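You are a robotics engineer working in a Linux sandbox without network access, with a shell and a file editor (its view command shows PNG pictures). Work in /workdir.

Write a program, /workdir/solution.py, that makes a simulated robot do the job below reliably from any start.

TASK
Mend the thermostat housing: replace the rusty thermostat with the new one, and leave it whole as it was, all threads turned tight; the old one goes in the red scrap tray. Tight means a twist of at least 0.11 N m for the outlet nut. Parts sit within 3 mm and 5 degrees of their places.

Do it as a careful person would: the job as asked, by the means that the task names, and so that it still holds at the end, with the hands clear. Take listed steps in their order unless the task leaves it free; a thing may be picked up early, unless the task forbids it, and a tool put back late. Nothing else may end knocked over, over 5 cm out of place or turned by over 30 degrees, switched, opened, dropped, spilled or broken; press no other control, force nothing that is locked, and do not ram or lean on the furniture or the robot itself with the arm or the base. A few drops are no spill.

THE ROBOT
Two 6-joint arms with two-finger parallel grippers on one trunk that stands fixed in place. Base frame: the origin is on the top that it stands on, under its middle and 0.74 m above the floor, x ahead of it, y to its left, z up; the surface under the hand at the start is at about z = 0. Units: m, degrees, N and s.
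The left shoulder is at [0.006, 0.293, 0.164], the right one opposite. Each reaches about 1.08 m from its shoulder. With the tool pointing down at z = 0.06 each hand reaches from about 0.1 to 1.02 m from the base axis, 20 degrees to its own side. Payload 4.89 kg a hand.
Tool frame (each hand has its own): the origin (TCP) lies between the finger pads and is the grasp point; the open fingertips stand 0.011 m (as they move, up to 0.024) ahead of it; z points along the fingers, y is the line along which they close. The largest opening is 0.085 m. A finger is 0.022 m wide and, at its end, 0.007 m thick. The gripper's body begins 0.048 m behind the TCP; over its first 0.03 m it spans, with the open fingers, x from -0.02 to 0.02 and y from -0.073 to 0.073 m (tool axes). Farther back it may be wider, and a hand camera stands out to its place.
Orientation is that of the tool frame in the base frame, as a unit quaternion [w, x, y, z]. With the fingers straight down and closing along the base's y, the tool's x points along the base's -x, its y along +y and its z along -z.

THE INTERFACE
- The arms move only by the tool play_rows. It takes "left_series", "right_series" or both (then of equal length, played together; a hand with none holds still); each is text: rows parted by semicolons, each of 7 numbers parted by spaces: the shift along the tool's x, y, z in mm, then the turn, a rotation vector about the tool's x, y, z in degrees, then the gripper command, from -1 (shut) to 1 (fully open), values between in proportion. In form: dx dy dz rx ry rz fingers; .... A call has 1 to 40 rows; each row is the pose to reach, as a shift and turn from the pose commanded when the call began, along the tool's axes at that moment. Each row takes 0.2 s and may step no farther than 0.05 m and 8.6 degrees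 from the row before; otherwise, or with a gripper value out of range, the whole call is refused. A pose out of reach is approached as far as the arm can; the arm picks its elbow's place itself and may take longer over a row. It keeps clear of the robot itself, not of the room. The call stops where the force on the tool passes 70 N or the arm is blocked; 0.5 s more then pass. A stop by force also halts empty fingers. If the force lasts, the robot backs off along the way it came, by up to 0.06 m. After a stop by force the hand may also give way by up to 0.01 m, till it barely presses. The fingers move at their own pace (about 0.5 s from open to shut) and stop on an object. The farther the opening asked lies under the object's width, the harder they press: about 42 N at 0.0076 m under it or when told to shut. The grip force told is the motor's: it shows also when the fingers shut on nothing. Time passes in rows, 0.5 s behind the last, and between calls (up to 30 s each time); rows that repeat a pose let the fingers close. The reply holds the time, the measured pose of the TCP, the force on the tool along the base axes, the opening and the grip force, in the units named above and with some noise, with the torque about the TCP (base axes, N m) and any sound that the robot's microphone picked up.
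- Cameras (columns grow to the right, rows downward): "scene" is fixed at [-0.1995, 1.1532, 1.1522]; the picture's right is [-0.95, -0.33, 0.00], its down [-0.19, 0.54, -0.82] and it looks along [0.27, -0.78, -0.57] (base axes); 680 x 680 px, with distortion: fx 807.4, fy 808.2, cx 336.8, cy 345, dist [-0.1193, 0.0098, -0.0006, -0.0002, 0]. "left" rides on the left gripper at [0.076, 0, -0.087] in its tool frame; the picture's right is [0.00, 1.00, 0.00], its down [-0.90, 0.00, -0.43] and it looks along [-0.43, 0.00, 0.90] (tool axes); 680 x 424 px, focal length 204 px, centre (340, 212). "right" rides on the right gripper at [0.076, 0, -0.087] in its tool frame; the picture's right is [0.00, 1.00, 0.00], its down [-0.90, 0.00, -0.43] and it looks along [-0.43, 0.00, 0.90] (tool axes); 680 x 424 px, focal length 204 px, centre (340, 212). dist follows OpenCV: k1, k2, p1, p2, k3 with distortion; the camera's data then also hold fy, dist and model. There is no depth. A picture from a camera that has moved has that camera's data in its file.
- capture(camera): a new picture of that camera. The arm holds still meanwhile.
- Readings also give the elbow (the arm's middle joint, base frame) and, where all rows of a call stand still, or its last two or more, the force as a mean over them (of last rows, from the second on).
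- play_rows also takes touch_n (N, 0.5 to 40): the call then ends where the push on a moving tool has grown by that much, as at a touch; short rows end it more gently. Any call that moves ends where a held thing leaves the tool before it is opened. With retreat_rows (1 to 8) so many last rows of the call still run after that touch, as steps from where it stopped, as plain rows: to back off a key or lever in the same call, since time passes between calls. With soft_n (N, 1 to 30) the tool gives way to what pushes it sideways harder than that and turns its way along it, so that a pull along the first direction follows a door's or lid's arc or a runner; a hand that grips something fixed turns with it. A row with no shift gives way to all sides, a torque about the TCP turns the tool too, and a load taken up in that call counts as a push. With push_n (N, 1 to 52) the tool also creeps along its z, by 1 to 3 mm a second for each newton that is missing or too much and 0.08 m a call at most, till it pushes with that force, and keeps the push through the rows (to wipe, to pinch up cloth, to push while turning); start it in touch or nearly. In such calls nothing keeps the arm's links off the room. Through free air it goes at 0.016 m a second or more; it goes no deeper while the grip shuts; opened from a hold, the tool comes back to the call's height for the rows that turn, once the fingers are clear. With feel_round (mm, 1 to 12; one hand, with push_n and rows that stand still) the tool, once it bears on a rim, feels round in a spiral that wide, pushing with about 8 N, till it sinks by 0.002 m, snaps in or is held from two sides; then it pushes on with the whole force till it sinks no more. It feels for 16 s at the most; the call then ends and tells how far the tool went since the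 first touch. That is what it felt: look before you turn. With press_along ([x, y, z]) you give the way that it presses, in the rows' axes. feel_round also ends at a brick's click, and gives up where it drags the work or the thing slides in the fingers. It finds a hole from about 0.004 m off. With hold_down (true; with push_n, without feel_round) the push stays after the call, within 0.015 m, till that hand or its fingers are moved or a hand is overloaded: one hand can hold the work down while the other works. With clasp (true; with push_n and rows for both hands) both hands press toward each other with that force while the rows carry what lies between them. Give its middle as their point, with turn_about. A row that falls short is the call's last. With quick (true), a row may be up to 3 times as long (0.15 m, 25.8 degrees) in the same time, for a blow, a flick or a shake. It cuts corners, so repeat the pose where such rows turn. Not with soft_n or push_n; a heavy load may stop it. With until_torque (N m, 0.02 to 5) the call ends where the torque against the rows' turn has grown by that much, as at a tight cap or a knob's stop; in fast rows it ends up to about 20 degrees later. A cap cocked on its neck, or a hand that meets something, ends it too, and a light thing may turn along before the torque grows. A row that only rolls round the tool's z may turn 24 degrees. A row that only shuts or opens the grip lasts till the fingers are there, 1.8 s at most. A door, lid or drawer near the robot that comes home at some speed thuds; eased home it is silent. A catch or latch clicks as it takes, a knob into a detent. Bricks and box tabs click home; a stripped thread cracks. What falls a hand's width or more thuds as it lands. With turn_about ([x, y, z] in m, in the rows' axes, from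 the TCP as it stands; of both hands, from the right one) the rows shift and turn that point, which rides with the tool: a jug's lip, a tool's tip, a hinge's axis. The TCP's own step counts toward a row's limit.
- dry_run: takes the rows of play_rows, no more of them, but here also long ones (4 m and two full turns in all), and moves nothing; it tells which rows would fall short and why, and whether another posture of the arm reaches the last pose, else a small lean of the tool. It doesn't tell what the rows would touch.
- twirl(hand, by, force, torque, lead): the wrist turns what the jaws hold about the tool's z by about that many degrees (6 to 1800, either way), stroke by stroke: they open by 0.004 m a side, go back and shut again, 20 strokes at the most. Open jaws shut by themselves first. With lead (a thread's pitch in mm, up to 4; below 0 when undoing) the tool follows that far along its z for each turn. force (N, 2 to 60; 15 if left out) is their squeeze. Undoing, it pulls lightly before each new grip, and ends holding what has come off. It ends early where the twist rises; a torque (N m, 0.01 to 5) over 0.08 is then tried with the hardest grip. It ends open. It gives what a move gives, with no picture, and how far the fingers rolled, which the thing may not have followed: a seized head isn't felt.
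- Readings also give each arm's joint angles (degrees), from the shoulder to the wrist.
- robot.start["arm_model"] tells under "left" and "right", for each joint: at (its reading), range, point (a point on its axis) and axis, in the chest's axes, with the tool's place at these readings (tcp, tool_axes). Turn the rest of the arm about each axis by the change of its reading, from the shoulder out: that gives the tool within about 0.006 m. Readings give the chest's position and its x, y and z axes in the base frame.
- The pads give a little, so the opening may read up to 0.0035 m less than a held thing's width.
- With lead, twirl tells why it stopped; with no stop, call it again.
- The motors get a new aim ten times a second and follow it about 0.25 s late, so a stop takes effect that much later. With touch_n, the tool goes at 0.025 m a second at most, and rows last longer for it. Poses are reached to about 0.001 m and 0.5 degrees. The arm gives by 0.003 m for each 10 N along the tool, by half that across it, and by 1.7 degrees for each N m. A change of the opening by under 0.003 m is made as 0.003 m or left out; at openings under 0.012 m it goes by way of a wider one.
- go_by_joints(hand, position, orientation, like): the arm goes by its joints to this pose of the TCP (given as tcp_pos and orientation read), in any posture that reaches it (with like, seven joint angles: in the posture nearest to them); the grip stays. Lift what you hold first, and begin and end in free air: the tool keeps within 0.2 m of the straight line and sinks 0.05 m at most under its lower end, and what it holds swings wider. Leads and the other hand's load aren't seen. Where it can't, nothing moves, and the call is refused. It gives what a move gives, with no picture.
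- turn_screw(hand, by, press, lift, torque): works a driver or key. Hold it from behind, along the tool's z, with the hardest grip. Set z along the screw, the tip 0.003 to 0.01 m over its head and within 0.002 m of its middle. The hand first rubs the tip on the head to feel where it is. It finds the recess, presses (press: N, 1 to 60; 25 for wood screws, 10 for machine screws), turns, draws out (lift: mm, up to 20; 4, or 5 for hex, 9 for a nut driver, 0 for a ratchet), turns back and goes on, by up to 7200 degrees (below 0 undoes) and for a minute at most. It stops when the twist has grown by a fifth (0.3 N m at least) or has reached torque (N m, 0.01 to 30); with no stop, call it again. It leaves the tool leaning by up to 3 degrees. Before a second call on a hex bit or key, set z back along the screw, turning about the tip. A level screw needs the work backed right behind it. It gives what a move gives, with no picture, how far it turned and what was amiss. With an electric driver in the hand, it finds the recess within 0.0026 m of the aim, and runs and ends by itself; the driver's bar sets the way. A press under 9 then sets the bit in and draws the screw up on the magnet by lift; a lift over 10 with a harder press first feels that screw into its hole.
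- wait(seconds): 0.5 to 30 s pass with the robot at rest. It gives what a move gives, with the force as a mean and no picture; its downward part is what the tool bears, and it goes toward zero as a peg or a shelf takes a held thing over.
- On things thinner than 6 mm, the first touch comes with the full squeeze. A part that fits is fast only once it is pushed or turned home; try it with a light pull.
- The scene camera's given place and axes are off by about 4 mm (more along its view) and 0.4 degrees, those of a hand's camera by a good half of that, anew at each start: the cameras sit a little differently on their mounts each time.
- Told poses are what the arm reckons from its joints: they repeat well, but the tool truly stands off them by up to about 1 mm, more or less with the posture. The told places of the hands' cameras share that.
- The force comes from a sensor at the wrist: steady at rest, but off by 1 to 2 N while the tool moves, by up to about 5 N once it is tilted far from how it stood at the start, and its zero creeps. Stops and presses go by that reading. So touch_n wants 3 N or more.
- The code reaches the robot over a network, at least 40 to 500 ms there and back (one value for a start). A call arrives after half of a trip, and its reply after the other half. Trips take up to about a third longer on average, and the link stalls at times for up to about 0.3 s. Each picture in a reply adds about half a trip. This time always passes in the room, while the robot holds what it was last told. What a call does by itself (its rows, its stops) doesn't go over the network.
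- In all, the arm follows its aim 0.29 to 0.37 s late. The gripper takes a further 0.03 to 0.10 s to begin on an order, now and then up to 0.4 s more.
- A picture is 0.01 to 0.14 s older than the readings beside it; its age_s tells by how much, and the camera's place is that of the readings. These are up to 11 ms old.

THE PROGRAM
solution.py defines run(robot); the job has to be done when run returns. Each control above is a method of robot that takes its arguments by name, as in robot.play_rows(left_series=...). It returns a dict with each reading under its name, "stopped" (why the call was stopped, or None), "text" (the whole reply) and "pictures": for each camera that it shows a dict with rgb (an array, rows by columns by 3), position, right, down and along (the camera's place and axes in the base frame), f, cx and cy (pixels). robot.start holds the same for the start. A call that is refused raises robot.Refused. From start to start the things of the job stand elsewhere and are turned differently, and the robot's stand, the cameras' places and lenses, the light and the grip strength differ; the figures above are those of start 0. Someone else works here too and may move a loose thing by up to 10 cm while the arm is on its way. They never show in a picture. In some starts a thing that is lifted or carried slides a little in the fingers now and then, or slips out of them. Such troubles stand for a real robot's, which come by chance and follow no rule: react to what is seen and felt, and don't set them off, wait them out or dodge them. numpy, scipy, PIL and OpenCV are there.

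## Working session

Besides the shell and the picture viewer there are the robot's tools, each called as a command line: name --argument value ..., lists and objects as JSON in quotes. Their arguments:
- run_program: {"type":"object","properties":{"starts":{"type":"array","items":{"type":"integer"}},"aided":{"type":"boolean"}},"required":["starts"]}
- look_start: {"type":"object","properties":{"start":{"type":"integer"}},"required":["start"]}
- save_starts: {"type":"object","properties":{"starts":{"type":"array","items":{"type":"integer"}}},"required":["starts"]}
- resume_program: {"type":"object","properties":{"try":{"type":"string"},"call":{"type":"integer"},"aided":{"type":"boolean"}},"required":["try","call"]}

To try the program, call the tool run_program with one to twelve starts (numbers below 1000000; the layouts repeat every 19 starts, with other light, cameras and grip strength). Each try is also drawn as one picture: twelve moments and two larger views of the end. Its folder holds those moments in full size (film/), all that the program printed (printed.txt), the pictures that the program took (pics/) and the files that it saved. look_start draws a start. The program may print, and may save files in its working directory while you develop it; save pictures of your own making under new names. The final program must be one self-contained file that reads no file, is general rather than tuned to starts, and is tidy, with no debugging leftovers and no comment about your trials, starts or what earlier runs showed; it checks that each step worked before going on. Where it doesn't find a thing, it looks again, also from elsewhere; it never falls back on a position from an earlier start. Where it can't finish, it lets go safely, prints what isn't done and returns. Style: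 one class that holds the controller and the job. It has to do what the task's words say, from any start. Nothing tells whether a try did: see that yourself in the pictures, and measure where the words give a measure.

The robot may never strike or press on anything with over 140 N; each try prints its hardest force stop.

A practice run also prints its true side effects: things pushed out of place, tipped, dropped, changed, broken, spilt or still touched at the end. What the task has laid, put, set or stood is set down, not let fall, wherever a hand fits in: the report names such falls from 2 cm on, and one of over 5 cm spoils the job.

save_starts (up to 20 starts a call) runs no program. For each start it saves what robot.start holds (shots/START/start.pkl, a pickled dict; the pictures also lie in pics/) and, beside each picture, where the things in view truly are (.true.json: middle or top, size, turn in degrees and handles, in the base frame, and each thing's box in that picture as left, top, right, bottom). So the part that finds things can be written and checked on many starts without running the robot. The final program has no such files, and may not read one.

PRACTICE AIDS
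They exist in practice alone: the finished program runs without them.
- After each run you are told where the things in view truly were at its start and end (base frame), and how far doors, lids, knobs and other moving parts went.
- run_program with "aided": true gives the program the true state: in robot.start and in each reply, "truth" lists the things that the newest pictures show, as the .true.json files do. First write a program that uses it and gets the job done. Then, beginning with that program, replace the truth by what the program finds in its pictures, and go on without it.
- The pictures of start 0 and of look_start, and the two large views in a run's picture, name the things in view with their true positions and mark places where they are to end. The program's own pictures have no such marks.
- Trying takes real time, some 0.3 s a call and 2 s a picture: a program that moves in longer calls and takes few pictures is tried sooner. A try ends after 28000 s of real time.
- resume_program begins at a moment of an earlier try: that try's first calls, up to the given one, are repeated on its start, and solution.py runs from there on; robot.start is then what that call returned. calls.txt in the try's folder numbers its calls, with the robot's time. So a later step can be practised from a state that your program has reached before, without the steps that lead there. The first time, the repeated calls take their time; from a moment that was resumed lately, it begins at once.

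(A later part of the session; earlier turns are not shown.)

```bash
cd /workdir/dev && sed -n 420,860p main.py
```

```text
        hand = [*finger_solids(opening), HAND]
        if self.load:
            hand.append(placed(self.load.hold, self.load.corners))
        return np.vstack([placed(tool(stance), np.vstack(hand)), self.underside(stance)])

    def lowest(self, stance, opening):
        """The least height of the TCP at which the body clears the things on the bench."""
        return stance[2] + depths(self.heights, self.body(stance, opening)).max()

    # ---- Seeing ----

    def look(self):
        picture = self.robot.capture(camera=self.hand)["pictures"][self.hand]
        camera = frame(picture["position"])
        camera[:3, :3] = np.column_stack([picture[axis] for axis in ("right", "down", "along")])
        rgb = picture["rgb"].astype(np.float32)
        view = SimpleNamespace(camera=camera, f=picture["f"],
                               centre=np.array([picture["cx"], picture["cy"]]) - 0.5,
                               image=cv2.GaussianBlur(rgb, (0, 0), 0.7),
                               clear=np.ones(rgb.shape[:2], np.float32))
        blocking = finger_solids(self.reading("gripper_width"))
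        if self.load:
            blocking.append(placed(self.load.hold, self.load.corners))
        for corners in blocking:
            paint(view.clear, self.project(view, placed(self.measured(), corners)), 0)
        view.clear = cv2.erode(view.clear, np.ones((5, 5)))
        level = cv2.GaussianBlur(rgb.mean(2), (0, 0), 3)[..., None] + 25
        gx, gy = (cv2.Sobel(view.image, -1, *way) / 8 / level for way in ((1, 0), (0, 1)))
        xx, yy, xy = (gx * gx).mean(2), (gy * gy).mean(2), (gx * gy).mean(2)
        grain = np.dstack([xx - yy, 2 * xy]) * (view.clear / (xx + yy + 0.02 ** 2))[..., None]
        view.grain = cv2.GaussianBlur(grain, (0, 0), 0.45)
        return view

    def project(self, view, points, mount=None):
        seen = placed(inv(view.camera @ (self.mount if mount is None else mount)), points)
        return seen[..., :2] / np.maximum(seen[..., 2:], 0.001) * view.f + view.centre

    def hsv(self, view):
        return cv2.split(cv2.cvtColor(view.image / self.bench_colour, cv2.COLOR_RGB2HSV))

    def coloured(self, view, colour):
        hue, saturation, value = self.hsv(view)
        fits = (hue - colour[0]) % 360 <= colour[1] - colour[0]
        return np.float32(fits & (saturation >= colour[2]) & (value > 0.45))

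    def ceiling(self, view):
        """For each pixel, the greatest height of what it shows: 0 for the bench, 1 if unknown."""
        hue, tint, shade = self.hsv(view)
        plain = (norm(cv2.blur(view.grain, (3, 3)), axis=2) < 0.4) & (tint < 0.22) & (shade < 1.9)
        labels = ndimage.label(ndimage.binary_opening(plain * view.clear, np.ones((3, 3))))[0]
        seen = sample(np.float32(labels), np.rint(self.project(view, MIDDLE)))
        ceiling = np.float32(np.where((hue < BRASS[1]) & (tint > 0.24), 0.052, 1))
        ceiling[(self.coloured(view, RED) > 0) & (tint > 0.24)] = 0.028
        for corners in self.known_solids():
            paint(ceiling, self.project(view, corners), 0.028)
        ceiling[view.clear == 0] = 1
        ceiling[labels == 1 + np.argmax(np.bincount(seen.astype(int), minlength=2)[1:])] = 0
        return ceiling

    def outline(self, part, view, pose):
        """The part's edges that a view should show: points, their pixels and the ways across."""
        eye = (inv(pose) @ view.camera @ self.mount)[:3, 3]
        points, ways, one, other = part.edges.transpose(1, 0, 2)
        front = [((eye - points) * normal).sum(1) > 0 for normal in (one, other)]
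        shown = (front[0] != front[1]) | (front[0] & ((one * other).sum(1) < 0.7))
        points, ways = points[shown], ways[shown]
        pixels = self.project(view, placed(pose, points))
        shown = sample(view.clear, pixels) > 0.5
        for planes in part.planes:
            slope = (eye - points) @ planes[:, :3].T + 1e-12
            cut = -(points @ planes[:, :3].T + planes[:, 3] + 0.0002) / slope
            shown &= np.where(slope < 0, cut, 0).max(1) >= np.where(slope > 0, cut, 1).min(1)
        along = self.project(view, placed(pose, points + 0.0001 * ways)) - pixels
        across = along[:, ::-1] * [1, -1] / (norm(along, axis=1, keepdims=True) + 1e-12)
        return points[shown], pixels[shown], across[shown]

    def search(self, part, views, poses, shifts, detail=80):
        """(score, pose) for each pose at its best shift, best first; a perfect match scores 1."""
        results = []
        for pose in poses:
            scores = 0
            for view in views:
                points, _, across = self.outline(part, view, pose)
                every = len(points) // detail + 1
                (x, y), points = across[::every].T, placed(pose, points[::every])
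                grain = sample(view.grain, self.project(view, points + shifts[:, None]))
                agreement = grain[..., 0] @ (x * x - y * y) + grain[..., 1] @ (2 * x * y)
                scores = scores + agreement / max(len(points), 25) / len(views)
            results.append((scores.max(), frame(shifts[scores.argmax()]) @ pose))
        return sorted(results, key=lambda result: -result[0])

    def match(self, part, view, pose, reach):
        """For each edge point: the nearest edge in the picture, the way across and a weight."""
        points, pixels, across = self.outline(part, view, pose)
        steps = np.arange(-reach - 0.5, reach + 0.51, 0.25)
        profile = sample(view.image, pixels[:, None] + across[:, None] * steps[:, None])
        profile /= profile.mean((1, 2), keepdims=True) + 25
        slope, steps = norm(profile[:, 4:] - profile[:, :-4], axis=2), steps[2:-2]
        slope *= slope == ndimage.maximum_filter1d(slope, 3, mode="constant", cval=9)
        best = np.argmax(np.sqrt(slope) * np.exp(-0.5 * (steps / reach) ** 2), axis=1)
        weights = np.clip(slope[np.arange(len(best)), best] / 0.08 - 0.2, 0, 1)
        return points, pixels + across * steps[best, None], across * weights[:, None]

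    def misfit(self, views, matches, pose, scale, mount=None):
        """How many pixels each matched edge lies off, with the far ones damped."""
        gaps = np.vstack([(self.project(view, placed(pose, points), mount) - pixels) * across
                          for view, (points, pixels, across) in zip(views, matches)]).sum(1)
        return np.sign(gaps) * scale * np.sqrt(np.log1p((gaps / scale) ** 2))

    def refine(self, part, views, pose, tilts=True):
        """Draw a pose onto the edges in the views; gives (score, pose)."""
        middle = frame(placed(pose, UP * part.height / 2))
        start, amounts = inv(middle) @ pose, np.zeros(6)
        leeway = np.array([0.005, 0.005, 0.003, 0.06 * tilts, 0.06 * tilts, 0.15])
        for reach in (3, 2, 1.5, 1.5):
            matches = [self.match(part, view, pose, reach) for view in views]
            amounts = least_squares(lambda x: np.r_[x, self.misfit(
                views, matches, middle @ nudge(x * leeway) @ start, reach / 4)],
                amounts, max_nfev=12).x
            pose = middle @ nudge(amounts * leeway) @ start
        return self.search(part, views, [pose], np.zeros((1, 3)), detail=1000)[0]

    def hunt(self, part, views, guess):
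        """The pose of a larger part that leans or lies on other things, from coarse to fine."""
        if part.waist is None or len(views) < 2:
            return None
        middle, waist = np.r_[guess[:2], 0.065], frame(UP * part.waist)
        poses = [frame(middle, way, tilt, yaw - way) @ inv(waist)
                 for tilt in range(0, 181 if part.rests else 121, 20)
                 for way in np.linspace(0, 360, 1 + int(16 * np.sin(np.radians(tilt))), False)
                 for yaw in range(0, part.symmetry, 45 if part.rests else 20)]
        step = 0.004 + 0.08 * part.radius
        span = np.arange(-0.065, 0.066, step)
        shifts = block(span, span, span[span < 0.045])
        x, y, z = placed(inv(self.housing), middle + shifts).T
        shifts = shifts[(np.hypot(x, y) > 0.035) | (z > GASKET_SEAT - step / 2)]
        masks = [cv2.dilate(self.coloured(view, part.colour), np.ones((7, 7)))[..., None]
                 if part.colour else 1 for view in views]
        for scale, kept in ((1, 30), (0.5, 10), (0.25, 4)):
            blurred = [altered(view, grain=cv2.GaussianBlur(view.grain * mask, (0, 0),
                                                            500 * step * scale))
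                       for view, mask in zip(views, masks)]
            found = [pose for _, pose in self.search(part, blurred, poses, shifts, int(35 / scale))
                     if placed(pose, part.corners)[:, 2].min() > -0.004 - 2 * step * scale][:kept]
            poses = [pose @ waist @ nudge(np.r_[0, 0, 0, 0.15 * scale * turn]) @ inv(waist)
                     for pose in found for turn in block(*[range(-1, 2)] * 3)]
            shifts = block(*[range(-2, 3)] * 3) * step * scale / 2
        score, pose = max((self.refine(part, views, pose) for pose in found),
                          key=lambda result: result[0], default=(0, None))
        return pose if score > (0.3 if part.rests else 0.45) else None

    def recognise(self, part, views, guess):
        """The part's pose if the views show it near a point: upright, perched or fallen over."""
        cases = [(guess + UP * lift, 0, 0)
                 for lift in np.arange(0, 0.03 if guess[2] > 0.03 else 0.001, 0.004)]
        if part.rests and guess[2] < 0.03:
            near = peaks(self.blobs(part, views), 0.08 * len(views)) & (distances(guess) < 0.04)
            for blob in sorted(PLAN[near], key=lambda blob: norm(blob - guess))[:1]:
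                cases += [(blob, *rest) for rest in ((0, 0), *part.rests)]
        best, best_pose = part.least_score + 0.08 * (len(views) == 1), None
        reach = 0.007 + 0.45 * part.radius
        span = np.arange(-reach, reach, 0.001 + 0.016 * part.radius)
        for place, tilt, roll in cases:
            handicap = 0.15 if tilt % 180 else 0  # a lying part's flanks mirror the bench
            if best > 0.5 and (place[2] > guess[2] + 0.01
                               or handicap and abs(best_pose[2, 2]) > 0.9):
                continue
            rest = frame(tilt=tilt, roll=roll)
            rest[:2, 3] = -placed(rest, UP * part.height / 2)[:2]
            rest[2, 3] = -placed(rest, part.corners)[:, 2].min() if tilt else 0
            yaws = np.arange(0, 360 if handicap else part.symmetry,
                             np.clip(0.17 / part.radius, 4, 15))
            found = self.search(part, views, [frame(place, yaw) @ rest for yaw in yaws],
                                block(span, span, [0]))
            tilts = len(views) > 1 and (part.radius > 0.02 or handicap > 0)
            for _, pose in found[:3]:
                score, pose = self.refine(part, views, pose, tilts)
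                resting = abs(placed(pose, part.corners)[:, 2].min() - 0.002) < 0.004
                if score + handicap > best and (resting or not tilt):
                    best, best_pose = score + handicap, pose
        return best_pose

    def blobs(self, part, views):
        """For each cell of the plan, how much some view shows a blob like the part there."""
        evidence, sigma = 0, (0.55 * part.radius + 0.004) / CELL
        for view in views:
            if part.colour:
                likeness, height = self.coloured(view, part.colour), part.height / 2
            else:
                likeness, height = (self.ceiling(view) > 0.1) & (self.hsv(view)[2] > 0.8), 0.008
            seen = sample(likeness * view.clear, self.project(view, PLAN + UP * height))
            xx, xy, yy = (ndimage.gaussian_filter(seen, sigma, order) * sigma ** 2
                          for order in ((2, 0), (1, 1), (0, 2)))
            evidence = evidence + np.maximum(0, -(xx + yy) / 2 - np.hypot((xx - yy) / 2, xy))
        return evidence

    def suggest(self, part, views):
        """Places on the bench where the views show something like the part, likeliest first."""
        evidence = self.blobs(part, views)
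        bench = np.zeros_like(evidence)
        paint(bench, np.argwhere(self.heights == 0)[:, ::-1], 1)
        possible = (bench > 0) & (self.clutter < part.height + 2 * part.radius + 0.06)
        if part.colour is None:  # bare metal counts only where there was none at first
            evidence -= ndimage.maximum_filter(self.blobs(part, self.first_views), 3)
            for nut in self.nuts:
                possible &= (distances(nut.pose[:, 3]) > 0.012) | (nut is part)
        possible &= peaks(evidence, 0.1)
        if part.pose is not None:
            evidence /= 1 + (distances(part.pose[:, 3]) / 0.2) ** 2
        return PLAN[possible][np.argsort(-evidence[possible])]

    def survey(self, shift=(0, 0)):
        """Look down from four places and work out how high things stand on the bench."""
        self.views = []
        for stance in LOOKOUTS if self.stance[1] > 0.06 else LOOKOUTS[::-1]:
            self.fly(stance + np.r_[shift, 0, 0, 0], SHUT if self.load else OPEN)
            self.views.append(self.look())
        bench = np.vstack([sample(view.image, self.project(view, MIDDLE)) for view in self.views])
        self.bench_colour = np.median(bench, axis=0) + 1
        self.first_views = self.first_views or self.views
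        self.chart(self.carve(self.views))

    def carve(self, views):
        """A column over the bench ends where some view sees past it to something lower."""
        clutter = np.full(PLAN.shape[:2], 0.27, np.float32)
        for view in views:
            headroom = 1 - self.ceiling(view)
            for height in np.r_[0:0.06:0.006, 0.06:0.27:0.015]:
                tall = clutter > height
                pixels = np.rint(self.project(view, PLAN[tall] + UP * height))
                free = 1 - sample(headroom, pixels) <= height
                clutter[tall] = np.where(free, height, clutter[tall])
        return clutter

    def known_solids(self):
        if self.housing is None:
            return []
        solids = [placed(self.housing, corners) for corners in housing_solids()]
        if self.outlet.pose is self.outlet.seat:
            solids += [placed(self.outlet.pose, corners) for corners in self.outlet.solids]
        return solids

    def relief(self, clutter):
        """The heights of the clutter, the housing and the robot together."""
        heights = clutter.copy()
        for corners in self.known_solids():
            layer = np.zeros_like(heights)
            paint(layer, np.column_stack(cells(corners)[::-1]), corners[:, 2].max())
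            heights = np.maximum(heights, layer)
        for middle, radius in ((self.bases[0], 0.085), (self.bases[1], 0.085), ((0, 0), 0.06)):
            heights[distances(middle) < radius] = 0.2
        return heights

    def chart(self, clutter):
        """Note the clutter, and the heights that the hand keeps above on its way."""
        heights = cv2.dilate(self.relief(clutter), disc(0.012))
        self.clutter, self.heights = clutter, 1.04 * heights + 0.004 * (heights > 0)

    def fence(self, place, radius, height):
        """Add a round obstacle to the clutter."""
        self.chart(np.maximum(self.clutter, np.float32(height) * (distances(place) < radius)))

    def inspect(self, part, guess):
        """Close views of a place from three sides; a part that fell may lie on top of things."""
        views = []
        for yaw in sorted((50, -45, -140), reverse=bool(self.stance[3] > -45)):
            for lean in (0, -25, 25):
                stance = stance_of(tool(np.r_[guess + UP * part.height, yaw, lean])
                                   @ frame(-UP * (0.045 + part.radius / 2)))
                extra = self.lowest(stance, OPEN) - stance[2]
                stance[2] += max(0, extra + part.height * part.fell)
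                if extra < 0.09 and self.reachable(stance, OPEN):
                    self.fly(stance, OPEN)
                    views.append(self.look())
                    break
        return views

    def guesses(self, part):
        """Places to look for a part: where it was last, what surveys show like it, its seat."""
        nearby = []
        if part.pose is not None:
            seated = part.seat is not None and norm((part.pose - part.seat)[:2, 3]) < 0.03
            yield part.seat[:3, 3] if seated else part.pose[:3, 3] * [1, 1, 0]
            nearby = self.close_views
            self.survey()
        for shift in (None, *SHIFTS):
            if shift:
                self.survey(shift)
            yield from self.suggest(part, self.views + nearby)[:4]
            if part.seat is not None and part.hold is not None:
                yield part.seat[:3, 3]

    def locate(self, part):
        for guess in self.guesses(part):
            views = self.close_views = self.inspect(part, guess)
            for find in (self.hunt, self.recognise) if part.failed else (self.recognise, self.hunt):
                pose = find(part, views, guess) if views else None
                if pose is not None and self.confirms(part, views, pose):
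                    part.pose = pose
                    return
        raise RuntimeError(f"the {part.name} isn't to be seen")

    def spot_housing(self):
        """The rough pose of the outlet on the housing, from the round mouth of its neck."""
        found = []
        mouth = turned((0.0131, 0), (0.0162, 0), sides=12)
        top = UP * (GASKET_SEAT + self.outlet.height)
        for view in self.views:
            pixels = self.project(view, PLAN[..., None, :] + top + mouth)
            x, y = np.moveaxis(pixels - self.project(view, PLAN[..., None, :] + top), -1, 0)
            grain = sample(cv2.GaussianBlur(view.grain, (0, 0), 1), pixels)
            score = ((grain[..., 0] * (x * x - y * y) + grain[..., 1] * 2 * x * y)
                     / (x * x + y * y + 1e-9)).mean(-1)
            likely, span = peaks(score, 0), (-0.002, 0, 0.002)
            for place in PLAN[likely][np.argsort(-score[likely])[:3]]:
                poses = [frame(place + UP * GASKET_SEAT, yaw) for yaw in range(-180, 180, 3)]
                found += self.search(self.outlet, [view], poses, block(span, span, [0]))[:1]
        return max(found, key=lambda result: result[0])

    def calibrate(self, views, pose):
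        """Solve for the outlet's pose and the camera's place on the hand together."""
        span, amounts = np.linspace(-0.014, 0.014, 29), np.zeros(9)
        poses = [self.search(self.outlet, [view], [pose], block(span, span, [0]))[0][1]
                 for view in views]
        poses = [self.refine(self.outlet, [view], seen, False)[1]
                 for view, seen in zip(views, poses)]

        def unpack(x):
            return pose @ frame([0.02 * x[0], 0.02 * x[1], 0], 10 * x[2]), nudge(0.004 * x[3:])

        for scale in (5, 0.5, 0.4):
            matches = [self.match(self.outlet, view, seen, 1.5) for view, seen in zip(views, poses)]
            amounts = least_squares(lambda x: np.r_[x, self.misfit(
                views, matches, unpack(x)[0], scale, unpack(x)[1])], amounts, max_nfev=30).x
            solved, self.mount = unpack(amounts)
            poses = [solved] * len(views)
        return self.search(self.outlet, views, poses[:1], np.zeros((1, 3)), detail=1000)[0]

    def confirms(self, part, views, pose):
        """Outlet, gasket and housing share an outline; the neck or the blue tab must show too."""
        if part is self.outlet:
            neck = altered(part, edges=part.edges[part.edges[:, 0, 2] > part.grasp[2]])
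            return self.search(neck, views, [pose], np.zeros((1, 3)))[0][0] > 0.3
        return part is not self.gasket or any(
            sample(self.coloured(view, BLUE), self.project(view, placed(pose, part.tab))).mean()
            > 0.5 for view in views)

    def gasket_clings(self):
        return self.confirms(self.gasket, [self.look()], self.measured() @ self.outlet.hold)

    # ---- Handling ----

    def grasps(self, part):
        """Ways to take a part, each with its stance and a penalty that is 0 for its usual grasp.

        A fallen part is best taken across a round section, so that leaning the hand will raise
        it. In a tight corner any grasp will do to bring it out into the open.
        """
        x, y, z = part.pose[:3, 2]
        tilt, corners = tilt_of(part.pose), placed(part.pose, part.corners)
        if tilt < part.fallen:
            holds = [(0, placed(part.pose, part.grasp) + 0.005 * UP, 0.005,
                      yaw_of(part.pose) + yaw, part.width) for yaw in part.grasp_yaws]
        else:
            radius, height = part.sections[int(z < 0)]
            holds = [(0, placed(part.pose, UP * height), 0.42 * radius,
                      np.degrees(np.arctan2(y, x)) + yaw, 2 * radius)
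                     for yaw in range(0, 360, 20 if z < -0.95 else 180)]
        for yaw in range(0, 360, 15) if part.rests else ():
            extent = np.ptp(corners @ frame(yaw=yaw)[:3, 1])
            holds.append((1, placed(part.pose, UP * part.height / 2), part.radius / 2, yaw, extent))
        for (makeshift, point, depth, yaw, width), lean, offset in product(
                holds, range(-45, 46, 15), (0, -0.007, 0.007)):
            turn = tool([0, 0, 0, yaw, lean])
            tip = point + depth * turn[:3, 2] + offset * frame(yaw=yaw)[:3, 0]
            lying = makeshift or tilt >= part.fallen
            floor = corners[:, 2].min() + 0.0015 if lying else point[2] - depth
            tip[2] = max(tip[2], floor + 0.011 * abs(turn[2, 0]))
            aside, _, ahead = (tip - point) @ turn[:3, :3]
            slant = np.degrees(np.arctan2(frame(yaw=yaw)[:2, 0] @ (x, y), z))
            slant *= tilt >= 7 and not makeshift
            release = np.clip(lean + slant, -55, 45)
            penalty = (0.3 * makeshift + 15 * abs(offset) + 0.004 * abs(lean)
                       + 0.005 * (min(abs(slant), 70) - min(abs(release - lean), 70)))
            if abs(aside) < 0.009 and ahead > 0.001:
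                turn[:3, 3] = tip - fingertip(width) * turn[:3, 2]
                yield SimpleNamespace(stance=stance_of(turn), width=width, penalty=penalty,
                                      opening=width + part.opening - part.width, release=release,
                                      leeway=0.0025 + 0.5 * width * makeshift, slant=lean + slant,
                                      square=not lying, usual=tilt < 7 and not penalty)

    def choose_grasp(self, part):
        """The grasp within reach that best keeps off other things and hasn't just failed."""
        clutter = self.clutter
        if part.pose[2, 3] < 0.045 and norm((part.pose - part.seat)[:2, 3]) > 0.01:
            self.chart(without(part, clutter))
            clutter = without(part, self.carve(self.views + self.close_views))
        reliefs = [cv2.dilate(self.relief(clutter), disc(margin)) for margin in (0, 0.004, 0.008)]
        choices = []
        for grasp in self.grasps(part):
            half, tip = grasp.opening / 2, fingertip(grasp.opening)
            pads = placed(tool(grasp.stance), block(
                (-0.011, 0, 0.011), (-half - 0.008, -half, half, half + 0.008), (tip, tip - 0.02)))
            body = self.body(grasp.stance, grasp.opening)
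            body = body[placed(inv(tool(grasp.stance)), body)[:, 2] < 0]
            touching = np.array([depths(relief, pads) > 0 for relief in reliefs])
            cost = (grasp.penalty - 0.2 * grasp.usual + abs(grasp.stance[3] + 30) / 1e4
                    + touching.any(1) @ (0.6, 0.4, 0.05) + 0.3 * touching.mean()
                    + sum(20 * max(0, depths(relief, body).max() + 0.004) for relief in reliefs)
                    + 0.4 * sum(np.cos(np.radians(np.array(part.failed) - grasp.stance[3])) ** 8))
            if depths(reliefs[0], body).max() < 0:
                choices.append((cost, grasp))
        for _, grasp in sorted(choices, key=lambda choice: choice[0])[:80]:
            if self.reachable(grasp.stance, grasp.opening):
                return grasp
        raise RuntimeError(f"the hand can't get at the {part.name}")

    def pick_up(self, part):
        """Take a part and draw it up out of any seat; True if it is held in the usual way."""
        part.pose = part.pose.copy()
        self.chart(self.clutter)
        grasp = self.choose_grasp(part)
        stance, opening = grasp.stance, grasp.opening
        top = max(placed(part.pose, part.corners)[:, 2].max() + fingertip(opening) + 0.008,
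                  self.lowest(stance, opening))
        self.fly(stance + RISE * (top - stance[2]), opening)
        self.settle(stance + RISE * (top - stance[2]))
        if self.creep(stance[2]) and self.stance[2] > stance[2] + 0.003:
            part.failed.append(stance[3])
            raise RuntimeError(f"the fingers met something over the {part.name}")
        part.hold = inv(self.measured()) @ part.pose
        if abs(self.grip(SHUT) - grasp.width) > grasp.leeway:
            part.failed.append(stance[3])
            raise RuntimeError(f"the fingers missed the {part.name}")
        self.load, self.release_lean, part.failed = part, grasp.release, []
        if grasp.square:  # the jaws centre the part, and square up all but the round outlet
            point = placed(part.hold, part.grasp) * [1, 0, 1]
            yaw = yaw_of(self.measured()) if part is self.outlet else stance[3]
            part.hold = (frame(point, 0, 180 + grasp.slant, yaw_of(part.pose) - yaw)
                         @ inv(frame(part.grasp)))
        lift = 0.01 if grasp.usual and part.pose[2, 3] < 0.003 else 0.036
```

```bash
cd /workdir/dev && sed -n 860,1300p main.py
```

```text
        lift = 0.01 if grasp.usual and part.pose[2, 3] < 0.003 else 0.036
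        if self.creep(self.stance[2] + lift, 35):
            raise RuntimeError(f"the {part.name} doesn't come up")
        return grasp.usual

    def landing(self, place, yaw):
        """The stance in which the load, or else a fingertip, just touches down at a place."""
        part, lean = self.load, self.release_lean
        turn = tool([0, 0, 0, yaw, lean])
        corners = np.vstack([placed(part.hold, part.corners), finger_solids(part.width)[1]])
        middle = placed(turn @ part.hold, UP * part.height / 2)
        return np.r_[place - [*middle[:2], placed(turn, corners)[:, 2].min()], yaw, lean]

    def free_spot(self):
        """A landing on bare bench, with room for the hand and a short, clear way there."""
        part, here = self.load, self.stance
        room, unused = (ndimage.distance_transform_edt(self.heights < height)[::4, ::4] * CELL
                        - part.radius for height in (0.008, 0.001))
        places = PLAN[::4, ::4]
        usable = ((room > 0) & (places[..., 0] > 0.14)
                  & (abs(distances(self.bases[0])[::4, ::4] - 0.54) < 0.23))
        crossed = self.heights[cells(np.linspace(here[:3], places, 30))].mean(0)
        cost = (norm((places - here[:3])[..., :2], axis=2) * (1 + 30 * crossed)
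                - 4 * np.minimum(unused, 0.07) + 2 * (unused < 0.01))
        for place in places[usable][np.argsort(cost[usable])]:
            for yaw in sorted(range(-150, 91, 30), key=lambda yaw: abs(yaw - here[3] / 2)):
                stance, outward = self.landing(place, yaw), place[:2] - self.bases[0]
                regrasp = [*place[:2], part.grasp[2] + fingertip(part.width), yaw, 0]
                if (tool(stance)[:2, 2] @ outward / norm(outward) < 0.35
                        and self.lowest(stance, OPEN) < stance[2] + 0.008
                        and depths(self.heights, self.underside(regrasp)).max() < 0
                        and all(self.reachable(np.r_[stance[:2], height, stance[3:]], SHUT)
                                for height in (stance[2] + 0.055, 0.02))):
                    return stance
        self.survey()
        raise RuntimeError(f"there was no free place for the {part.name}")

    def set_down(self, stance):
        self.fly(stance + RISE * 0.055, SHUT)
        if not self.creep(0.005):
            raise RuntimeError(f"the {self.load.name} didn't touch down")
        self.release(stance)

    def release(self, stance):
        """Let go of the load, which stands where this stance puts it, and draw the hand off it."""
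        part, self.load = self.load, None
        part.pose, part.fell = tool(stance) @ part.hold, False
        self.grip(self.reading("gripper_width") + 0.014)
        top = placed(part.pose, part.corners)[:, 2].max()
        self.go(self.stance + RISE * max(0.01, top + 0.036 - self.stance[2]))
        self.fence(part.pose[:, 3], part.radius, top)

    def fetch(self, part):
        """Find a part and pick it up; one that lies awkwardly is first stood up in the open."""
        for _ in range(6):
            self.locate(part)
            if self.pick_up(part):
                return
            self.set_down(self.free_spot())
            self.survey()
        raise RuntimeError(f"the {part.name} won't stand upright")

    def insert(self, part, depth):
        """Lower the load into its seat, press it home, let go and see that it sits right."""
        stances = [stance_of(part.seat @ frame(yaw=yaw) @ inv(part.hold))
                   for yaw in range(0, 360, part.symmetry)]
        stance = min(stances, key=lambda s: abs(s[3] + 35))
        self.fly(stance + RISE * (depth + 0.012), SHUT)
        self.settle(stance + RISE * (depth + 0.012))
        self.creep(stance[2] - 0.005, 6)
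        if self.stance[2] > stance[2] + 0.002:
            self.press(10, feel_round=4)
        else:
            self.press(10)
        if self.stance[2] > stance[2] + 0.012:
            raise RuntimeError(f"the {part.name} doesn't go down into its place")
        self.release(stance)
        self.locate(part)
        error = inv(part.seat) @ part.pose
        skew = (yaw_of(error) + part.symmetry / 2) % part.symmetry - part.symmetry / 2
        if norm(error[:3, 3]) > 0.0028 or max(tilt_of(error), abs(skew)) > 4.5:
            raise RuntimeError(f"the {part.name} doesn't sit right")
        part.pose = part.seat

    # ---- Nuts ----

    def on_stud(self, nut, turn, lift=0.0, out=0.0):
        """The stance on a nut. At turn 0 the finger links stand farthest from the outlet's neck."""
        x, y, _ = outward = (nut.seat - self.housing)[:3, 3] * [1, 1, 0]
        yaw = (np.degrees(np.arctan2(y, x)) + 100) % 180 - 100
        height = nut.grasp[2] + fingertip(nut.width) + LEAD * np.clip(nut.undone, 0, THREAD) + lift
        return np.r_[nut.seat[:3, 3] + UP * height + out * outward / norm(outward), yaw + turn, 0]

    def approach(self, nut, turn, opening):
        """Come in over a stud from outside, below the top of the outlet's neck."""
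        lift = 0.022 - LEAD * np.clip(nut.undone, 0, THREAD)
        self.fly(self.on_stud(nut, 0, lift, out=0.02), opening)
        self.settle(self.on_stud(nut, turn, lift))

    def withdraw(self, nut):
        lift = 0.022 - LEAD * np.clip(nut.undone, 0, THREAD)
        if self.creep(self.on_stud(nut, 0, lift)[2], 8):
            raise RuntimeError(f"the hand is caught at the {nut.name}")
        self.go(self.on_stud(nut, 0, lift, out=0.02))

    def grip_flats(self, nut, turn, least):
        """Grip a nut on two flats, at a turn within 60 degrees above the least; gives that turn."""
        way, last = 1, None
        for _ in range(7):
            turn = least + (turn - least) % 60
            if self.opening < nut.opening:
                self.grip(nut.opening)
            self.settle(self.on_stud(nut, turn))
            width = self.grip(SHUT)
            if not 0.011 < width < 0.016:
                raise RuntimeError(f"the {nut.name} isn't on its stud")
            if width < 0.01355:
                return turn
            way *= -1 if last and width > last else 1
            turn += way * (30 - np.degrees(np.arccos(min(1, width / 0.015))))
            last = width
        raise RuntimeError(f"the flats of the {nut.name} aren't to be felt")

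    def strokes(self, nut, way, count):
        """Turn a nut by a flat for each stroke; way 1 undoes it. They end at the turn 30 * way."""
        path = []
        for _ in range(count):
            path += [(self.on_stud(nut, way * turn), 0.019) for turn in (29, 6, -17, -29, -30)]
            path += [(self.on_stud(nut, way * turn), 0.008) for turn in (-29, -6, 17, 29)]
            nut.undone += 60 * way
            path.append((self.on_stud(nut, way * 30), 0.008))
        for first in range(0, len(path), 40):
            self.play(path[first:first + 40])
            if self.reading("gripper_width") < 0.011:
                raise RuntimeError(f"the {nut.name} isn't on its stud")

    def unscrew(self, nut):
        self.approach(nut, 0, nut.opening)
        height = self.on_stud(nut, 0)[2]
        if self.creep(height, 5) and self.stance[2] > height + 0.003:
            raise RuntimeError(f"the fingers met something over the {nut.name}")
        turn = self.grip_flats(nut, yaw_of(self.housing) - self.stance[3], -38)
        self.go(self.on_stud(nut, 30))
        nut.undone += 30 - turn
        self.strokes(nut, 1, int(np.ceil((THREAD + 10 - nut.undone) / 60)))
        for _ in range(40):
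            if self.resistance(0.004 * UP) < 3:
                break
            self.strokes(nut, 1, 1)
        else:
            raise RuntimeError(f"the {nut.name} doesn't come off")
        if self.reading("gripper_width") > 0.01355:
            self.grip_flats(nut, 0, -30)
        nut.hold = frame(UP * (nut.grasp[2] + fingertip(nut.width)), tilt=180)
        nut.pose, self.load, self.release_lean = nut.seat.copy(), nut, 0.0
        self.withdraw(nut)

    def start_thread(self, nut):
        """Set the nut in the hand on its stud and turn it till the thread holds it."""
        nut.undone = THREAD
        self.approach(nut, 30, SHUT)
        seated = self.on_stud(nut, 30)
        self.creep(seated[2] - 0.004)
        if self.stance[2] > seated[2] + 0.0012:
            self.press(8, feel_round=3)
        else:
            self.press(6)
        turns = *range(8, 60, 8), 60, 60
        self.play([(self.stance - [0, 0, 0, turn, 0], SHUT) for turn in turns], push_n=5)
        self.go(self.stance + 0.001 * RISE)
        if self.resistance(0.0025 * self.aim[:3, 1]) < 4:
            raise RuntimeError(f"the {nut.name} didn't go onto its stud")
        self.load, nut.pose = None, nut.seat
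        self.grip(0.019)
        nut.undone -= 60
        self.settle(self.on_stud(nut, -30))

    def tighten(self, nut):
        """Turn a nut on in small steps till it resists firmly or the jaws ride up its corners."""
        turn = 30
        for _ in range(45):
            self.grip(nut.opening)
            zero = self.twist(self.stance)
            turn = self.grip_flats(nut, turn, -20)
            riding, hardest = max(self.reading("gripper_width") + 0.0005, 0.0138), 0
            while turn > -40 and hardest < TIGHT and self.reading("gripper_width") < riding:
                turn -= 5 if hardest < 0.06 else 2.5
                hardest = max(hardest, self.twist(self.on_stud(nut, turn)) - zero)
            if hardest >= (TIGHT_ENOUGH if turn > -40 else TIGHT):
                return
            nut.undone -= 60
        raise RuntimeError(f"the {nut.name} doesn't come tight")

    # ---- The steps of the job ----

    def park_right_arm(self):
        """Swing the idle arm round to the back, which takes its shoulder out of the way too."""
        self.use("right")
        pivot = frame([*self.bases[1], 0])
        swing = pivot @ frame(yaw=(-160 - self.reading("joint angles")[0]) / 4) @ inv(pivot)
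        try:
            self.go(self.stance + RISE * (0.45 - self.stance[2]))
            for _ in range(4):
                self.go(stance_of(swing @ self.aim))
        except RuntimeError as trouble:
            print(f"Trouble: {trouble}")
        self.use("left")

    def find_housing(self):
        for shift in (*SHIFTS, None):
            score, pose = self.spot_housing()
            if score > 0.35:
                break
            if shift is None:
                raise RuntimeError("the housing isn't to be seen")
            self.survey(shift)
        views, middle = [], pose[:3, 3] * [1, 1, 0]
        for stance in ([0.035, 0, 0.2, 0, -25.5], [0, 0, 0.18, 60, 0], [0, 0, 0.18, -50, 0],
                       [0, 0, 0.18, -150, 0]):
            self.housing = frame(middle, yaw_of(pose))
            self.outlet.pose = self.outlet.seat = pose
            if not views:
                self.chart(self.carve(self.views))
            self.fly(np.r_[middle, 0, 0] + stance, OPEN)
            views.append(self.look())
        score, pose = self.calibrate(views, pose)
        if score < 0.45:
            self.housing, self.mount = None, np.eye(4)
            raise RuntimeError("the housing doesn't look as it should")
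        self.housing = pose @ frame(-UP * GASKET_SEAT)
        self.outlet.seat, self.gasket.seat = pose, pose.copy()
        self.old.seat = self.new.seat = self.housing @ frame(UP * THERMOSTAT_SEAT, -90)
        for nut, stud in zip(self.nuts, STUDS):
            nut.seat = self.housing @ frame(stud + UP * NUT_SEAT)
        for part in (self.outlet, self.gasket, self.old, *self.nuts):
            part.pose = part.seat

    def remove_nut(self, nut):
        if nut.pose is not nut.seat:
            self.locate(nut)
        if nut.pose[2, 3] > GASKET_SEAT:
            if norm((nut.pose - nut.seat)[:2, 3]) < 0.003:
                self.unscrew(nut)
            else:
                self.fetch(nut)
            self.set_down(self.free_spot())

    def gather_nut(self, nut):
        """Bring a nut that fell out into the open, while the outlet is out of the way."""
        if nut.fell:
            self.fetch(nut)
            self.set_down(self.free_spot())

    def remove_outlet(self):
        if self.outlet.pose is self.outlet.seat:
            self.pick_up(self.outlet)
        else:
            self.fetch(self.outlet)
        source = self.outlet.pose
        landing = self.free_spot()
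        self.fly(landing + RISE * 0.055, SHUT)
        if not self.gasket.loose and not self.gasket_clings():
            self.gasket.loose, self.gasket.pose = True, source
        self.set_down(landing)

    def remove_gasket(self):
        """The gasket tends to cling to the outlet; if it has stayed behind, it is lifted off."""
        if self.gasket.loose:
            self.locate(self.gasket)
            if self.gasket.pose[2, 3] > 0.03:
                self.pick_up(self.gasket)
                self.set_down(self.free_spot())

    def scrap_old(self):
        self.locate(self.tray)
        self.fetch(self.old)
        floor = frame([*self.tray.pose[:2, 3], 0.004], yaw_of(self.tray.pose))
        stances = [self.landing(place, yaw)
                   for place in placed(floor, block((0, -0.035, 0.035), (0, -0.018, 0.018), [0]))
                   for yaw in (-90, -45, -135, 0, 45, 90)]
        stances.sort(key=lambda stance: max(0.04, self.lowest(stance, 0.03) - stance[2]))
        landing = next((stance for stance in stances if self.reachable(stance, SHUT)), None)
        if landing is None:
            raise RuntimeError("the scrap tray is out of reach")
        self.fly(landing + RISE * 0.075, SHUT)
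        if self.refine(self.tray, [self.look()], self.tray.pose, False)[0] < self.tray.least_score:
            self.fence(landing, self.tray.radius + 0.1, self.tray.height)
            raise RuntimeError("the scrap tray isn't where it was")
        self.set_down(landing)
        self.locate(self.old)
        self.locate(self.tray)
        if any(abs(inv(self.tray.pose) @ self.old.pose)[:2, 3] > (0.06, 0.04)):
            raise RuntimeError("the rusty thermostat isn't in the scrap tray")

    def fit_new(self):
        self.fetch(self.new)
        self.insert(self.new, GASKET_SEAT - THERMOSTAT_SEAT)

    def fit_outlet(self):
        if self.gasket.loose and self.gasket.pose is not self.gasket.seat:
            self.fetch(self.gasket)
            self.insert(self.gasket, 0.022)
        self.fetch(self.outlet)
        self.go(self.stance + RISE * 0.04)
        if not self.gasket.loose and not self.gasket_clings():
            self.gasket.loose, self.gasket.pose = True, self.outlet.pose
            raise RuntimeError("the gasket has come off the outlet")
        self.insert(self.outlet, 0.022)

    def fit_nut(self, nut):
        if nut.pose is nut.seat:
            self.approach(nut, -30, nut.opening)
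            self.creep(self.on_stud(nut, -30)[2], 5)
        else:
            self.fetch(nut)
            self.start_thread(nut)
        self.strokes(nut, -1, int(nut.undone - 120) // 60)
        if self.resistance(0.004 * UP) < 3:
            raise RuntimeError(f"the thread doesn't hold the {nut.name}")
        self.tighten(nut)
        self.grip(nut.opening)
        self.withdraw(nut)

    def free_hand(self):
        """After a trouble: lift the hand clear, and set down elsewhere what it still holds."""
        self.state = self.robot.wait(seconds=1)
        if not self.load:
            self.grip(min(OPEN, self.reading("gripper_width") + 0.008))
        if self.stance[2] < self.lowest(self.stance, self.opening) + 0.05:
            self.creep(self.stance[2] + 0.04, 30)
        if self.load:
            self.fence(self.stance, 0.05, 0.01)
            self.set_down(self.free_spot())

    def retire(self):
        """Lower what the hand may still hold till it touches, let go and lift the hand away."""
        while self.load:
            if self.creep(self.stance[2] - 0.1):
                self.release(self.stance)
        self.go(self.stance + RISE * max(0, 0.3 - self.stance[2]))

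    def attempt(self, step, *parts):
        """Do a step, from a fresh look at the bench; True once it has worked."""
        for tries in range(5):
            try:
                if tries:
                    self.free_hand()
                self.survey()
                step(*parts)
                return True
            except (RuntimeError, self.robot.Refused) as trouble:
                print(f"Trouble: {trouble}")
        return False

    def run(self):
        self.park_right_arm()
        steps = [("find the housing", self.find_housing),
                 *((f"take off the {nut.name}", self.remove_nut, nut) for nut in self.nuts),
                 ("take off the outlet", self.remove_outlet),
                 ("take off the gasket", self.remove_gasket),
                 ("put the rusty thermostat in the scrap tray", self.scrap_old),
                 ("fit the new thermostat", self.fit_new),
                 *((f"lay the {nut.name} ready", self.gather_nut, nut) for nut in self.nuts),
                 ("put the gasket and the outlet back", self.fit_outlet),
                 *((f"screw the {nut.name} on tight", self.fit_nut, nut) for nut in self.nuts)]
        while steps and self.attempt(*steps[0][1:]):
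            steps.pop(0)
        for ending in (self.free_hand, self.retire):
            try:
                ending()
            except (RuntimeError, self.robot.Refused) as trouble:
                print(f"Trouble: {trouble}")
        print("Not done: " + "; ".join(step[0] for step in steps) if steps else "The job is done.")


def run(robot):
    ThermostatJob(robot).run()
```

```bash
cd /workdir/dev && cat ed.py hook.py h_over.py lg.sh off.py t11.py; ls /workdir; ls /workdir/runs 2>/dev/null | tail -20
```

```text
import re
P='/workdir/dev/main.py'
s=open(P).read()
def rep(a,b,cnt=1):
    global s
    assert s.count(a)==cnt,(s.count(a),a)
    s=s.replace(a,b)
def repdef(name,new):
    global s
    m=re.search(r'    def %s\(self.*?(?=\n    (def |# ----|@)|\n\ndef )'%name,s,re.S); assert m,name
    s=s[:m.start()]+new+s[m.end()+(1 if not new else 0):]
def save():
    open(P,'w').write(s); open('/workdir/solution.py','w').write(s+open('/workdir/dev/hook.py').read())


# ---------------- dev hook ----------------
import pickle, builtins, time as _time
np.set_printoptions(suppress=True, precision=4, linewidth=220)
_log = open('log.txt', 'w'); _d = [0]; _n = [0]; _tag = ['']; _truth = [None]
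def L(*a): builtins.print(' ' * _d[0], *a, file=_log, flush=True)
def print(*a): builtins.print(*a); L('PRINT', *a)
def _s(a):
    if isinstance(a, SimpleNamespace): return '%s pen%.2f w%.3f rel%.0f' % (a.stance[3:].round(), a.penalty, a.width, a.release) if hasattr(a, 'penalty') else getattr(a, 'name', 'view')
    if isinstance(a, np.ndarray) and a.shape == (4, 4): return '<%s y%.1f t%.1f>' % (a[:3, 3], yaw_of(a), tilt_of(a))
    if isinstance(a, np.ndarray): return str(a[:4] if a.ndim > 1 else a).replace('\n', '')
    if isinstance(a, (list, tuple)): return '(' + ','.join(_s(x) for x in a[:3]) + ')'
    if isinstance(a, (float, np.floating)): return '%.4f' % a
    return getattr(a, '__name__', str(a))
def _wrap(name, enter):
    f = getattr(ThermostatJob, name)
    def g(self, *a, **k):
        if enter: L('>', name, *map(_s, a), 't', self.state['time']); _d[0] += 1; old = _tag[0]; _tag[0] = name.replace('_', '')
        try: r = f(self, *a, **k)
        finally:
            if enter: _d[0] -= 1; _tag[0] = old
        if not enter and not (name in ('reachable', 'in_reach') and r): L(name, *map(_s, a), '=', _s(r))
        return r
    g.__name__ = name
    setattr(ThermostatJob, name, g)
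for _k in 'attempt survey inspect locate fetch pick_up set_down insert unscrew start_thread tighten free_hand fly find_housing'.split(): _wrap(_k, True)
for _k in 'hunt confirms recognise suggest spot_housing calibrate gasket_clings choose_grasp free_spot resistance grip_flats reachable in_reach refine'.split(): _wrap(_k, False)
class _Spy:
    def __init__(s, r): s._r = r
    def __getattr__(s, k): return getattr(s._r, k)
    def capture(s, camera):
        r = s._r.capture(camera=camera); j = s.job; m = j.measured(); _truth[0] = r.get('truth')
        pic = dict(r['pictures'][camera], tag=_tag[0], truth=r.get('truth'), pose=(m[:3, 3], m[:3, :3]), w=j.reading('gripper_width'), mount=j.mount, housing=j.housing, load=j.load and (j.load.name, j.load.hold))
        pickle.dump(pic, open('shot_%03d_%s.pkl' % (_n[0], _tag[0]), 'wb'))
        c = [t for t in r.get('truth') or [] if 'centre' in t]; t = min(c, key=lambda t: norm((t['centre'] - m[:3, 3]) * [1, 1, .1])) if c else None
        L('shot', _n[0], *((t['name'], t['centre'], t['yaw'], t['tilt']) if t else ())); _n[0] += 1
        return r
    def play_rows(s, **k):
        k = _inject(s, k)
        r = s._r.play_rows(**k); h = 'left' if 'left_series' in k else 'right'
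        m = frame(r[h + '_tcp_pos']); m[:3, :3] = Rotation.from_quat(np.roll(r[h + '_orientation'], -1)).as_matrix()
        extra = [x[:250] for x in r['text'].split('\n') if not x.startswith(('time', 'left_', 'right_', 'chest', 'left joints', 'right joints', 'stops so far')) and 'as much as was asked' not in x]
        L('.', r['time'], k[h + '_series'].count(';') + 1, m[:3, 3], stance_of(m)[3:].round(1), 'F', r[h + '_ft_force'], 'Mz', r[h + '_moment'][2], 'w', r[h + '_gripper_width'], r[h + '_gripper_force'], *[x for x in k if 'series' not in x], 'STOP' if r['stopped'] else '', *extra)
        return r
def _inject(s, k): return k
def run(robot):
    spy = _Spy(robot); spy.job = ThermostatJob(spy); spy.job.run()
    j = spy.job
    if robot.start.get('truth') is not None and j.housing is not None:
        j.go(np.r_[j.housing[:2, 3] + [0.03, 0], 0.3, 0, -25]); j.look()
        for t in _truth[0] or []:
            if 'centre' in t: L('END', t['name'], np.array(t['centre']) - j.housing[:3, 3], t['yaw'], t['tilt'])
            else: L('END', t)

_rng = None; _st = dict(load=None, at=None, done=set(), step=None)
P_DROP = dict(nut=0, thermostat=0.7, outlet=1.0, gasket=0.3)
RANGE = dict(nut=(0.06, 0.13), thermostat=(0.008, 0.11), outlet=(0.008, 0.15), gasket=(0.01, 0.15))
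SKIP_NUTS = True
_att = ThermostatJob.attempt
def _attempt(self, step, *parts):
    global _rng
    if _rng is None: _rng = np.random.default_rng(int(self.robot.start['pictures']['scene']['rgb'].sum()))
    _st['step'] = (step.__name__, *[p.name for p in parts])
    if SKIP_NUTS and step.__name__ == 'fit_nut': return True
    return _att(self, step, *parts)
ThermostatJob.attempt = _attempt
_pr = _Spy.play_rows
def _play_rows(s, **k):
    j = s.job
    if j.load is not _st['load']:
        _st['load'] = j.load; _st['at'] = None
        if j.load and (_st['step'], j.load.name) not in _st['done']:
            _st['done'].add((_st['step'], j.load.name)); kind = j.load.name.split()[-1]
            if _rng.random() < P_DROP[kind]: _st['at'] = _rng.uniform(*RANGE[kind])
    if _st['at'] is not None and 'push_n' not in k:
        rows = k['left_series'].split('; ')
        d = [norm((placed(j.aim, np.array(r.split()[:3], float) / 1000) - j.housing[:3, 3])[:2]) > _st['at'] for r in ['0 0 0'] + rows]
        if len(set(d)) > 1:
            n = max(0, d.index(not d[0]) - 2); at = _st['at']; _st['at'] = None
            g = '%.3f' % (2 * (j.reading('gripper_width') + 0.006) / OPEN - 1)
            def wg(row, g): return row.rsplit(' ', 1)[0] + ' ' + g
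            nxt = rows[min(n + 1, len(rows) - 1)]; nx2 = rows[min(n + 2, len(rows) - 1)]
            rows = rows[:n][-30:] + [wg(rows[n], g), wg(nxt, g), wg(nx2, g), wg(nx2, g), nx2, nx2, nx2]
            L('INJECT drop', j.load.name, 'at', at)
            r = _pr(s, left_series='; '.join(rows))
            if r['left_gripper_width'] < 0.001: r['stopped'] = 'the held thing left the tool; the commanded pose is now the measured one'
            else: r['stopped'] = 'injected slide; the commanded pose is now the measured one'
            return r
    return _pr(s, **k)
_Spy.play_rows = _play_rows
#!/bin/bash
# compact log: run, from-pattern
awk -v pat="$2" 'BEGIN{on=(pat=="")} $0~pat{on=1} on{ if($1=="shot"){s=$0} else if($0~/recognise/){sub(/^ +/,"",s); print NR": "$0" || "s} else if($0~/PRINT|INJECT|> attempt|choose_grasp|END/) print NR": "$0}' runs/$1/log.txt | sed -E 's/ +/ /g; s/\(view[,view]*\) //; s/thermostat/th/g' | cut -c1-190
import sys; sys.path.insert(0,'/workdir/dev')
import time,pickle,glob,os,json
from util import load,loadall,tile,proj
from main import *
import main
from data import RUNS,Hof,truth0,near
S0=pickle.load(open('/workdir/shots/0/start.pkl','rb'))
class Fake:
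    start=S0
    def capture(s,camera): return {'pictures':{camera:s.p}}
def job():
    j=ThermostatJob(Fake()); j.use('left'); return j
def see(j,p):
    j.robot.p=p; q=Rotation.from_matrix(p['pose'][1]).as_quat()
    j.state={'left_tcp_pos':p['pose'][0],'left_orientation':np.roll(q,1),'left_gripper_width':p['w']}; j.aim=j.measured()
    return j.look()
def ready(r):
    j=job(); f=f'/workdir/runs/{r}/cal2.npy'
    if not os.path.exists(f):
        s,pose=j.calibrate([see(j,load(r,i)) for i in range(1,5)],frame(Hof(r)+UP*0.068)); np.save(f,[pose,j.mount])
    pose,j.mount=np.load(f); j.housing=pose@frame(-UP*0.068); j.outlet.pose=j.outlet.seat=pose
    for n,s in zip(j.nuts,STUDS): n.pose=n.seat=j.housing@frame(s+UP*0.08)
    return j
def crop(j,v,P,hw,S,part=None,pose=None,gam=0.75):
    c=j.project(v,np.array(P,float)).round().astype(int)
    im=cv2.resize(cv2.getRectSubPix(v.image[...,::-1].astype(np.uint8),(2*hw+1,2*hw+1),tuple(map(float,c))),None,fx=S,fy=S,interpolation=cv2.INTER_CUBIC)
    im=(255*(im/255.)**gam).astype(np.uint8)
    if pose is not None:
        for a in j.outline(part,v,pose)[1]: cv2.circle(im,tuple(((a-c+hw+0.5)*S-0.5).round().astype(int).tolist()),1,(0,0,255),-1)
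    return np.ascontiguousarray(im[::-1,::-1])
def hmap(h): return np.ascontiguousarray(cv2.applyColorMap((np.sqrt(np.clip(h/0.27,0,1))*255).astype(np.uint8),cv2.COLORMAP_TURBO)[::-1,::-1])
def setup(r,ids):
    j=job(); P=[load(r,i) for i in ids]; j.mount=P[0]['mount']; j.housing=P[0]['housing']
    j.first_views=[see(j,load(r,i)) for i in range(len(ids))]
    if j.housing is not None:
        j.outlet.seat=j.housing@frame(UP*0.068); t=near(P[-2],'water outlet') or near(P[1],'water outlet') or near(P[0],'water outlet')
        if t and abs(t['centre'][2]-0.109)<0.01: j.outlet.pose=j.outlet.seat
        for n,s in zip(j.nuts,STUDS): n.pose=n.seat=j.housing@frame(s+UP*0.08)
    j.views=[see(j,p) for p in P]
    j.bench_colour=np.median(np.vstack([sample(v.image,j.project(v,MIDDLE)) for v in j.views]),axis=0)+1
    j.chart(j.carve(j.views)); return j
from off import *
import re
def cases(r):
    L=open(f'/workdir/runs/{r}/log.txt').read().split('\n'); sv=[];cl=[];mode=None;last=None
    for i,l in enumerate(L):
        w=l.split()
        if not w: continue
        if w[0]=='>' and w[1]=='survey': sv=[];mode=sv
        elif w[0]=='>' and w[1]=='inspect': cl=[];mode=cl
        elif w[0]=='shot' and mode is not None and len(mode)<(4 if mode is sv and int(r[:3])>17 else 3): mode.append(int(w[1]))
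        elif w[0]=='recognise': last=l; mode=None
        elif w[0]=='>' and w[1].startswith('pick_up') and 'recognise' in L[i-1]:
            m=re.search(r'recognise (.*) \(view.*?\[(.*?)\] = <\[(.*?)\] y(.*) t(.*)>',last)
            yield i,m[1],list(sv),list(cl),np.array(m[2].split(),float),np.array(m[3].split(),float),float(m[4]),float(m[5])
def prep(r,c):
    i,name,sv,cl,guess,pos,yaw,tilt=c
    j=setup(r,sv); part=[p for p in (*j.nuts,j.old,j.new,j.outlet,j.gasket) if p.name==name][0]
    j.old.seat=j.new.seat=j.housing@frame(UP*0.037,-90); j.gasket.seat=j.outlet.seat.copy()
    j.close_views=[see(j,load(r,k)) for k in cl]
    part.pose=frame(pos,yaw) if tilt<3 else j.recognise(part,j.close_views,guess)
    j.reachable=lambda *a: YAW_RANGE[0]<a[0][3]<YAW_RANGE[1]
    return j,part
if __name__=='__main__':
  for r in sys.argv[1:]:
    seen=set(); n=0
    for c in cases(r):
        key=(c[1],*(c[5]*100).round())
        if key in seen: continue
        seen.add(key); j,part=prep(r,c)
        if part.pose is None: print(r,c[:2],'unseen'); continue
        t=time.time()
        try: g=j.choose_grasp(part)
        except RuntimeError as e: print(r,c[:2],part.pose[:3,3]-j.housing[:3,3],c[7],e); continue
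        n+=1
        if not g.usual: print(r,*c[:2],(part.pose[:3,3]-j.housing[:3,3]).round(3),'t',c[7],g.stance[3:].round(),'pen %.2f w %.3f rel %.0f  %.1fs'%(g.penalty,g.width,g.release,time.time()-t))
    print(r,n)
__pycache__
dev
pics
runs
shots
solution.py
start0
v
024_start50
024_start51
024_start52
024_start53
024_start54
024_start55
024_start56
025_start52
026_start38
026_start39
026_start40
026_start42
026_start43
026_start52
027_start38
027_start42
027_start45
027_start50
027_start52
027_start56
```

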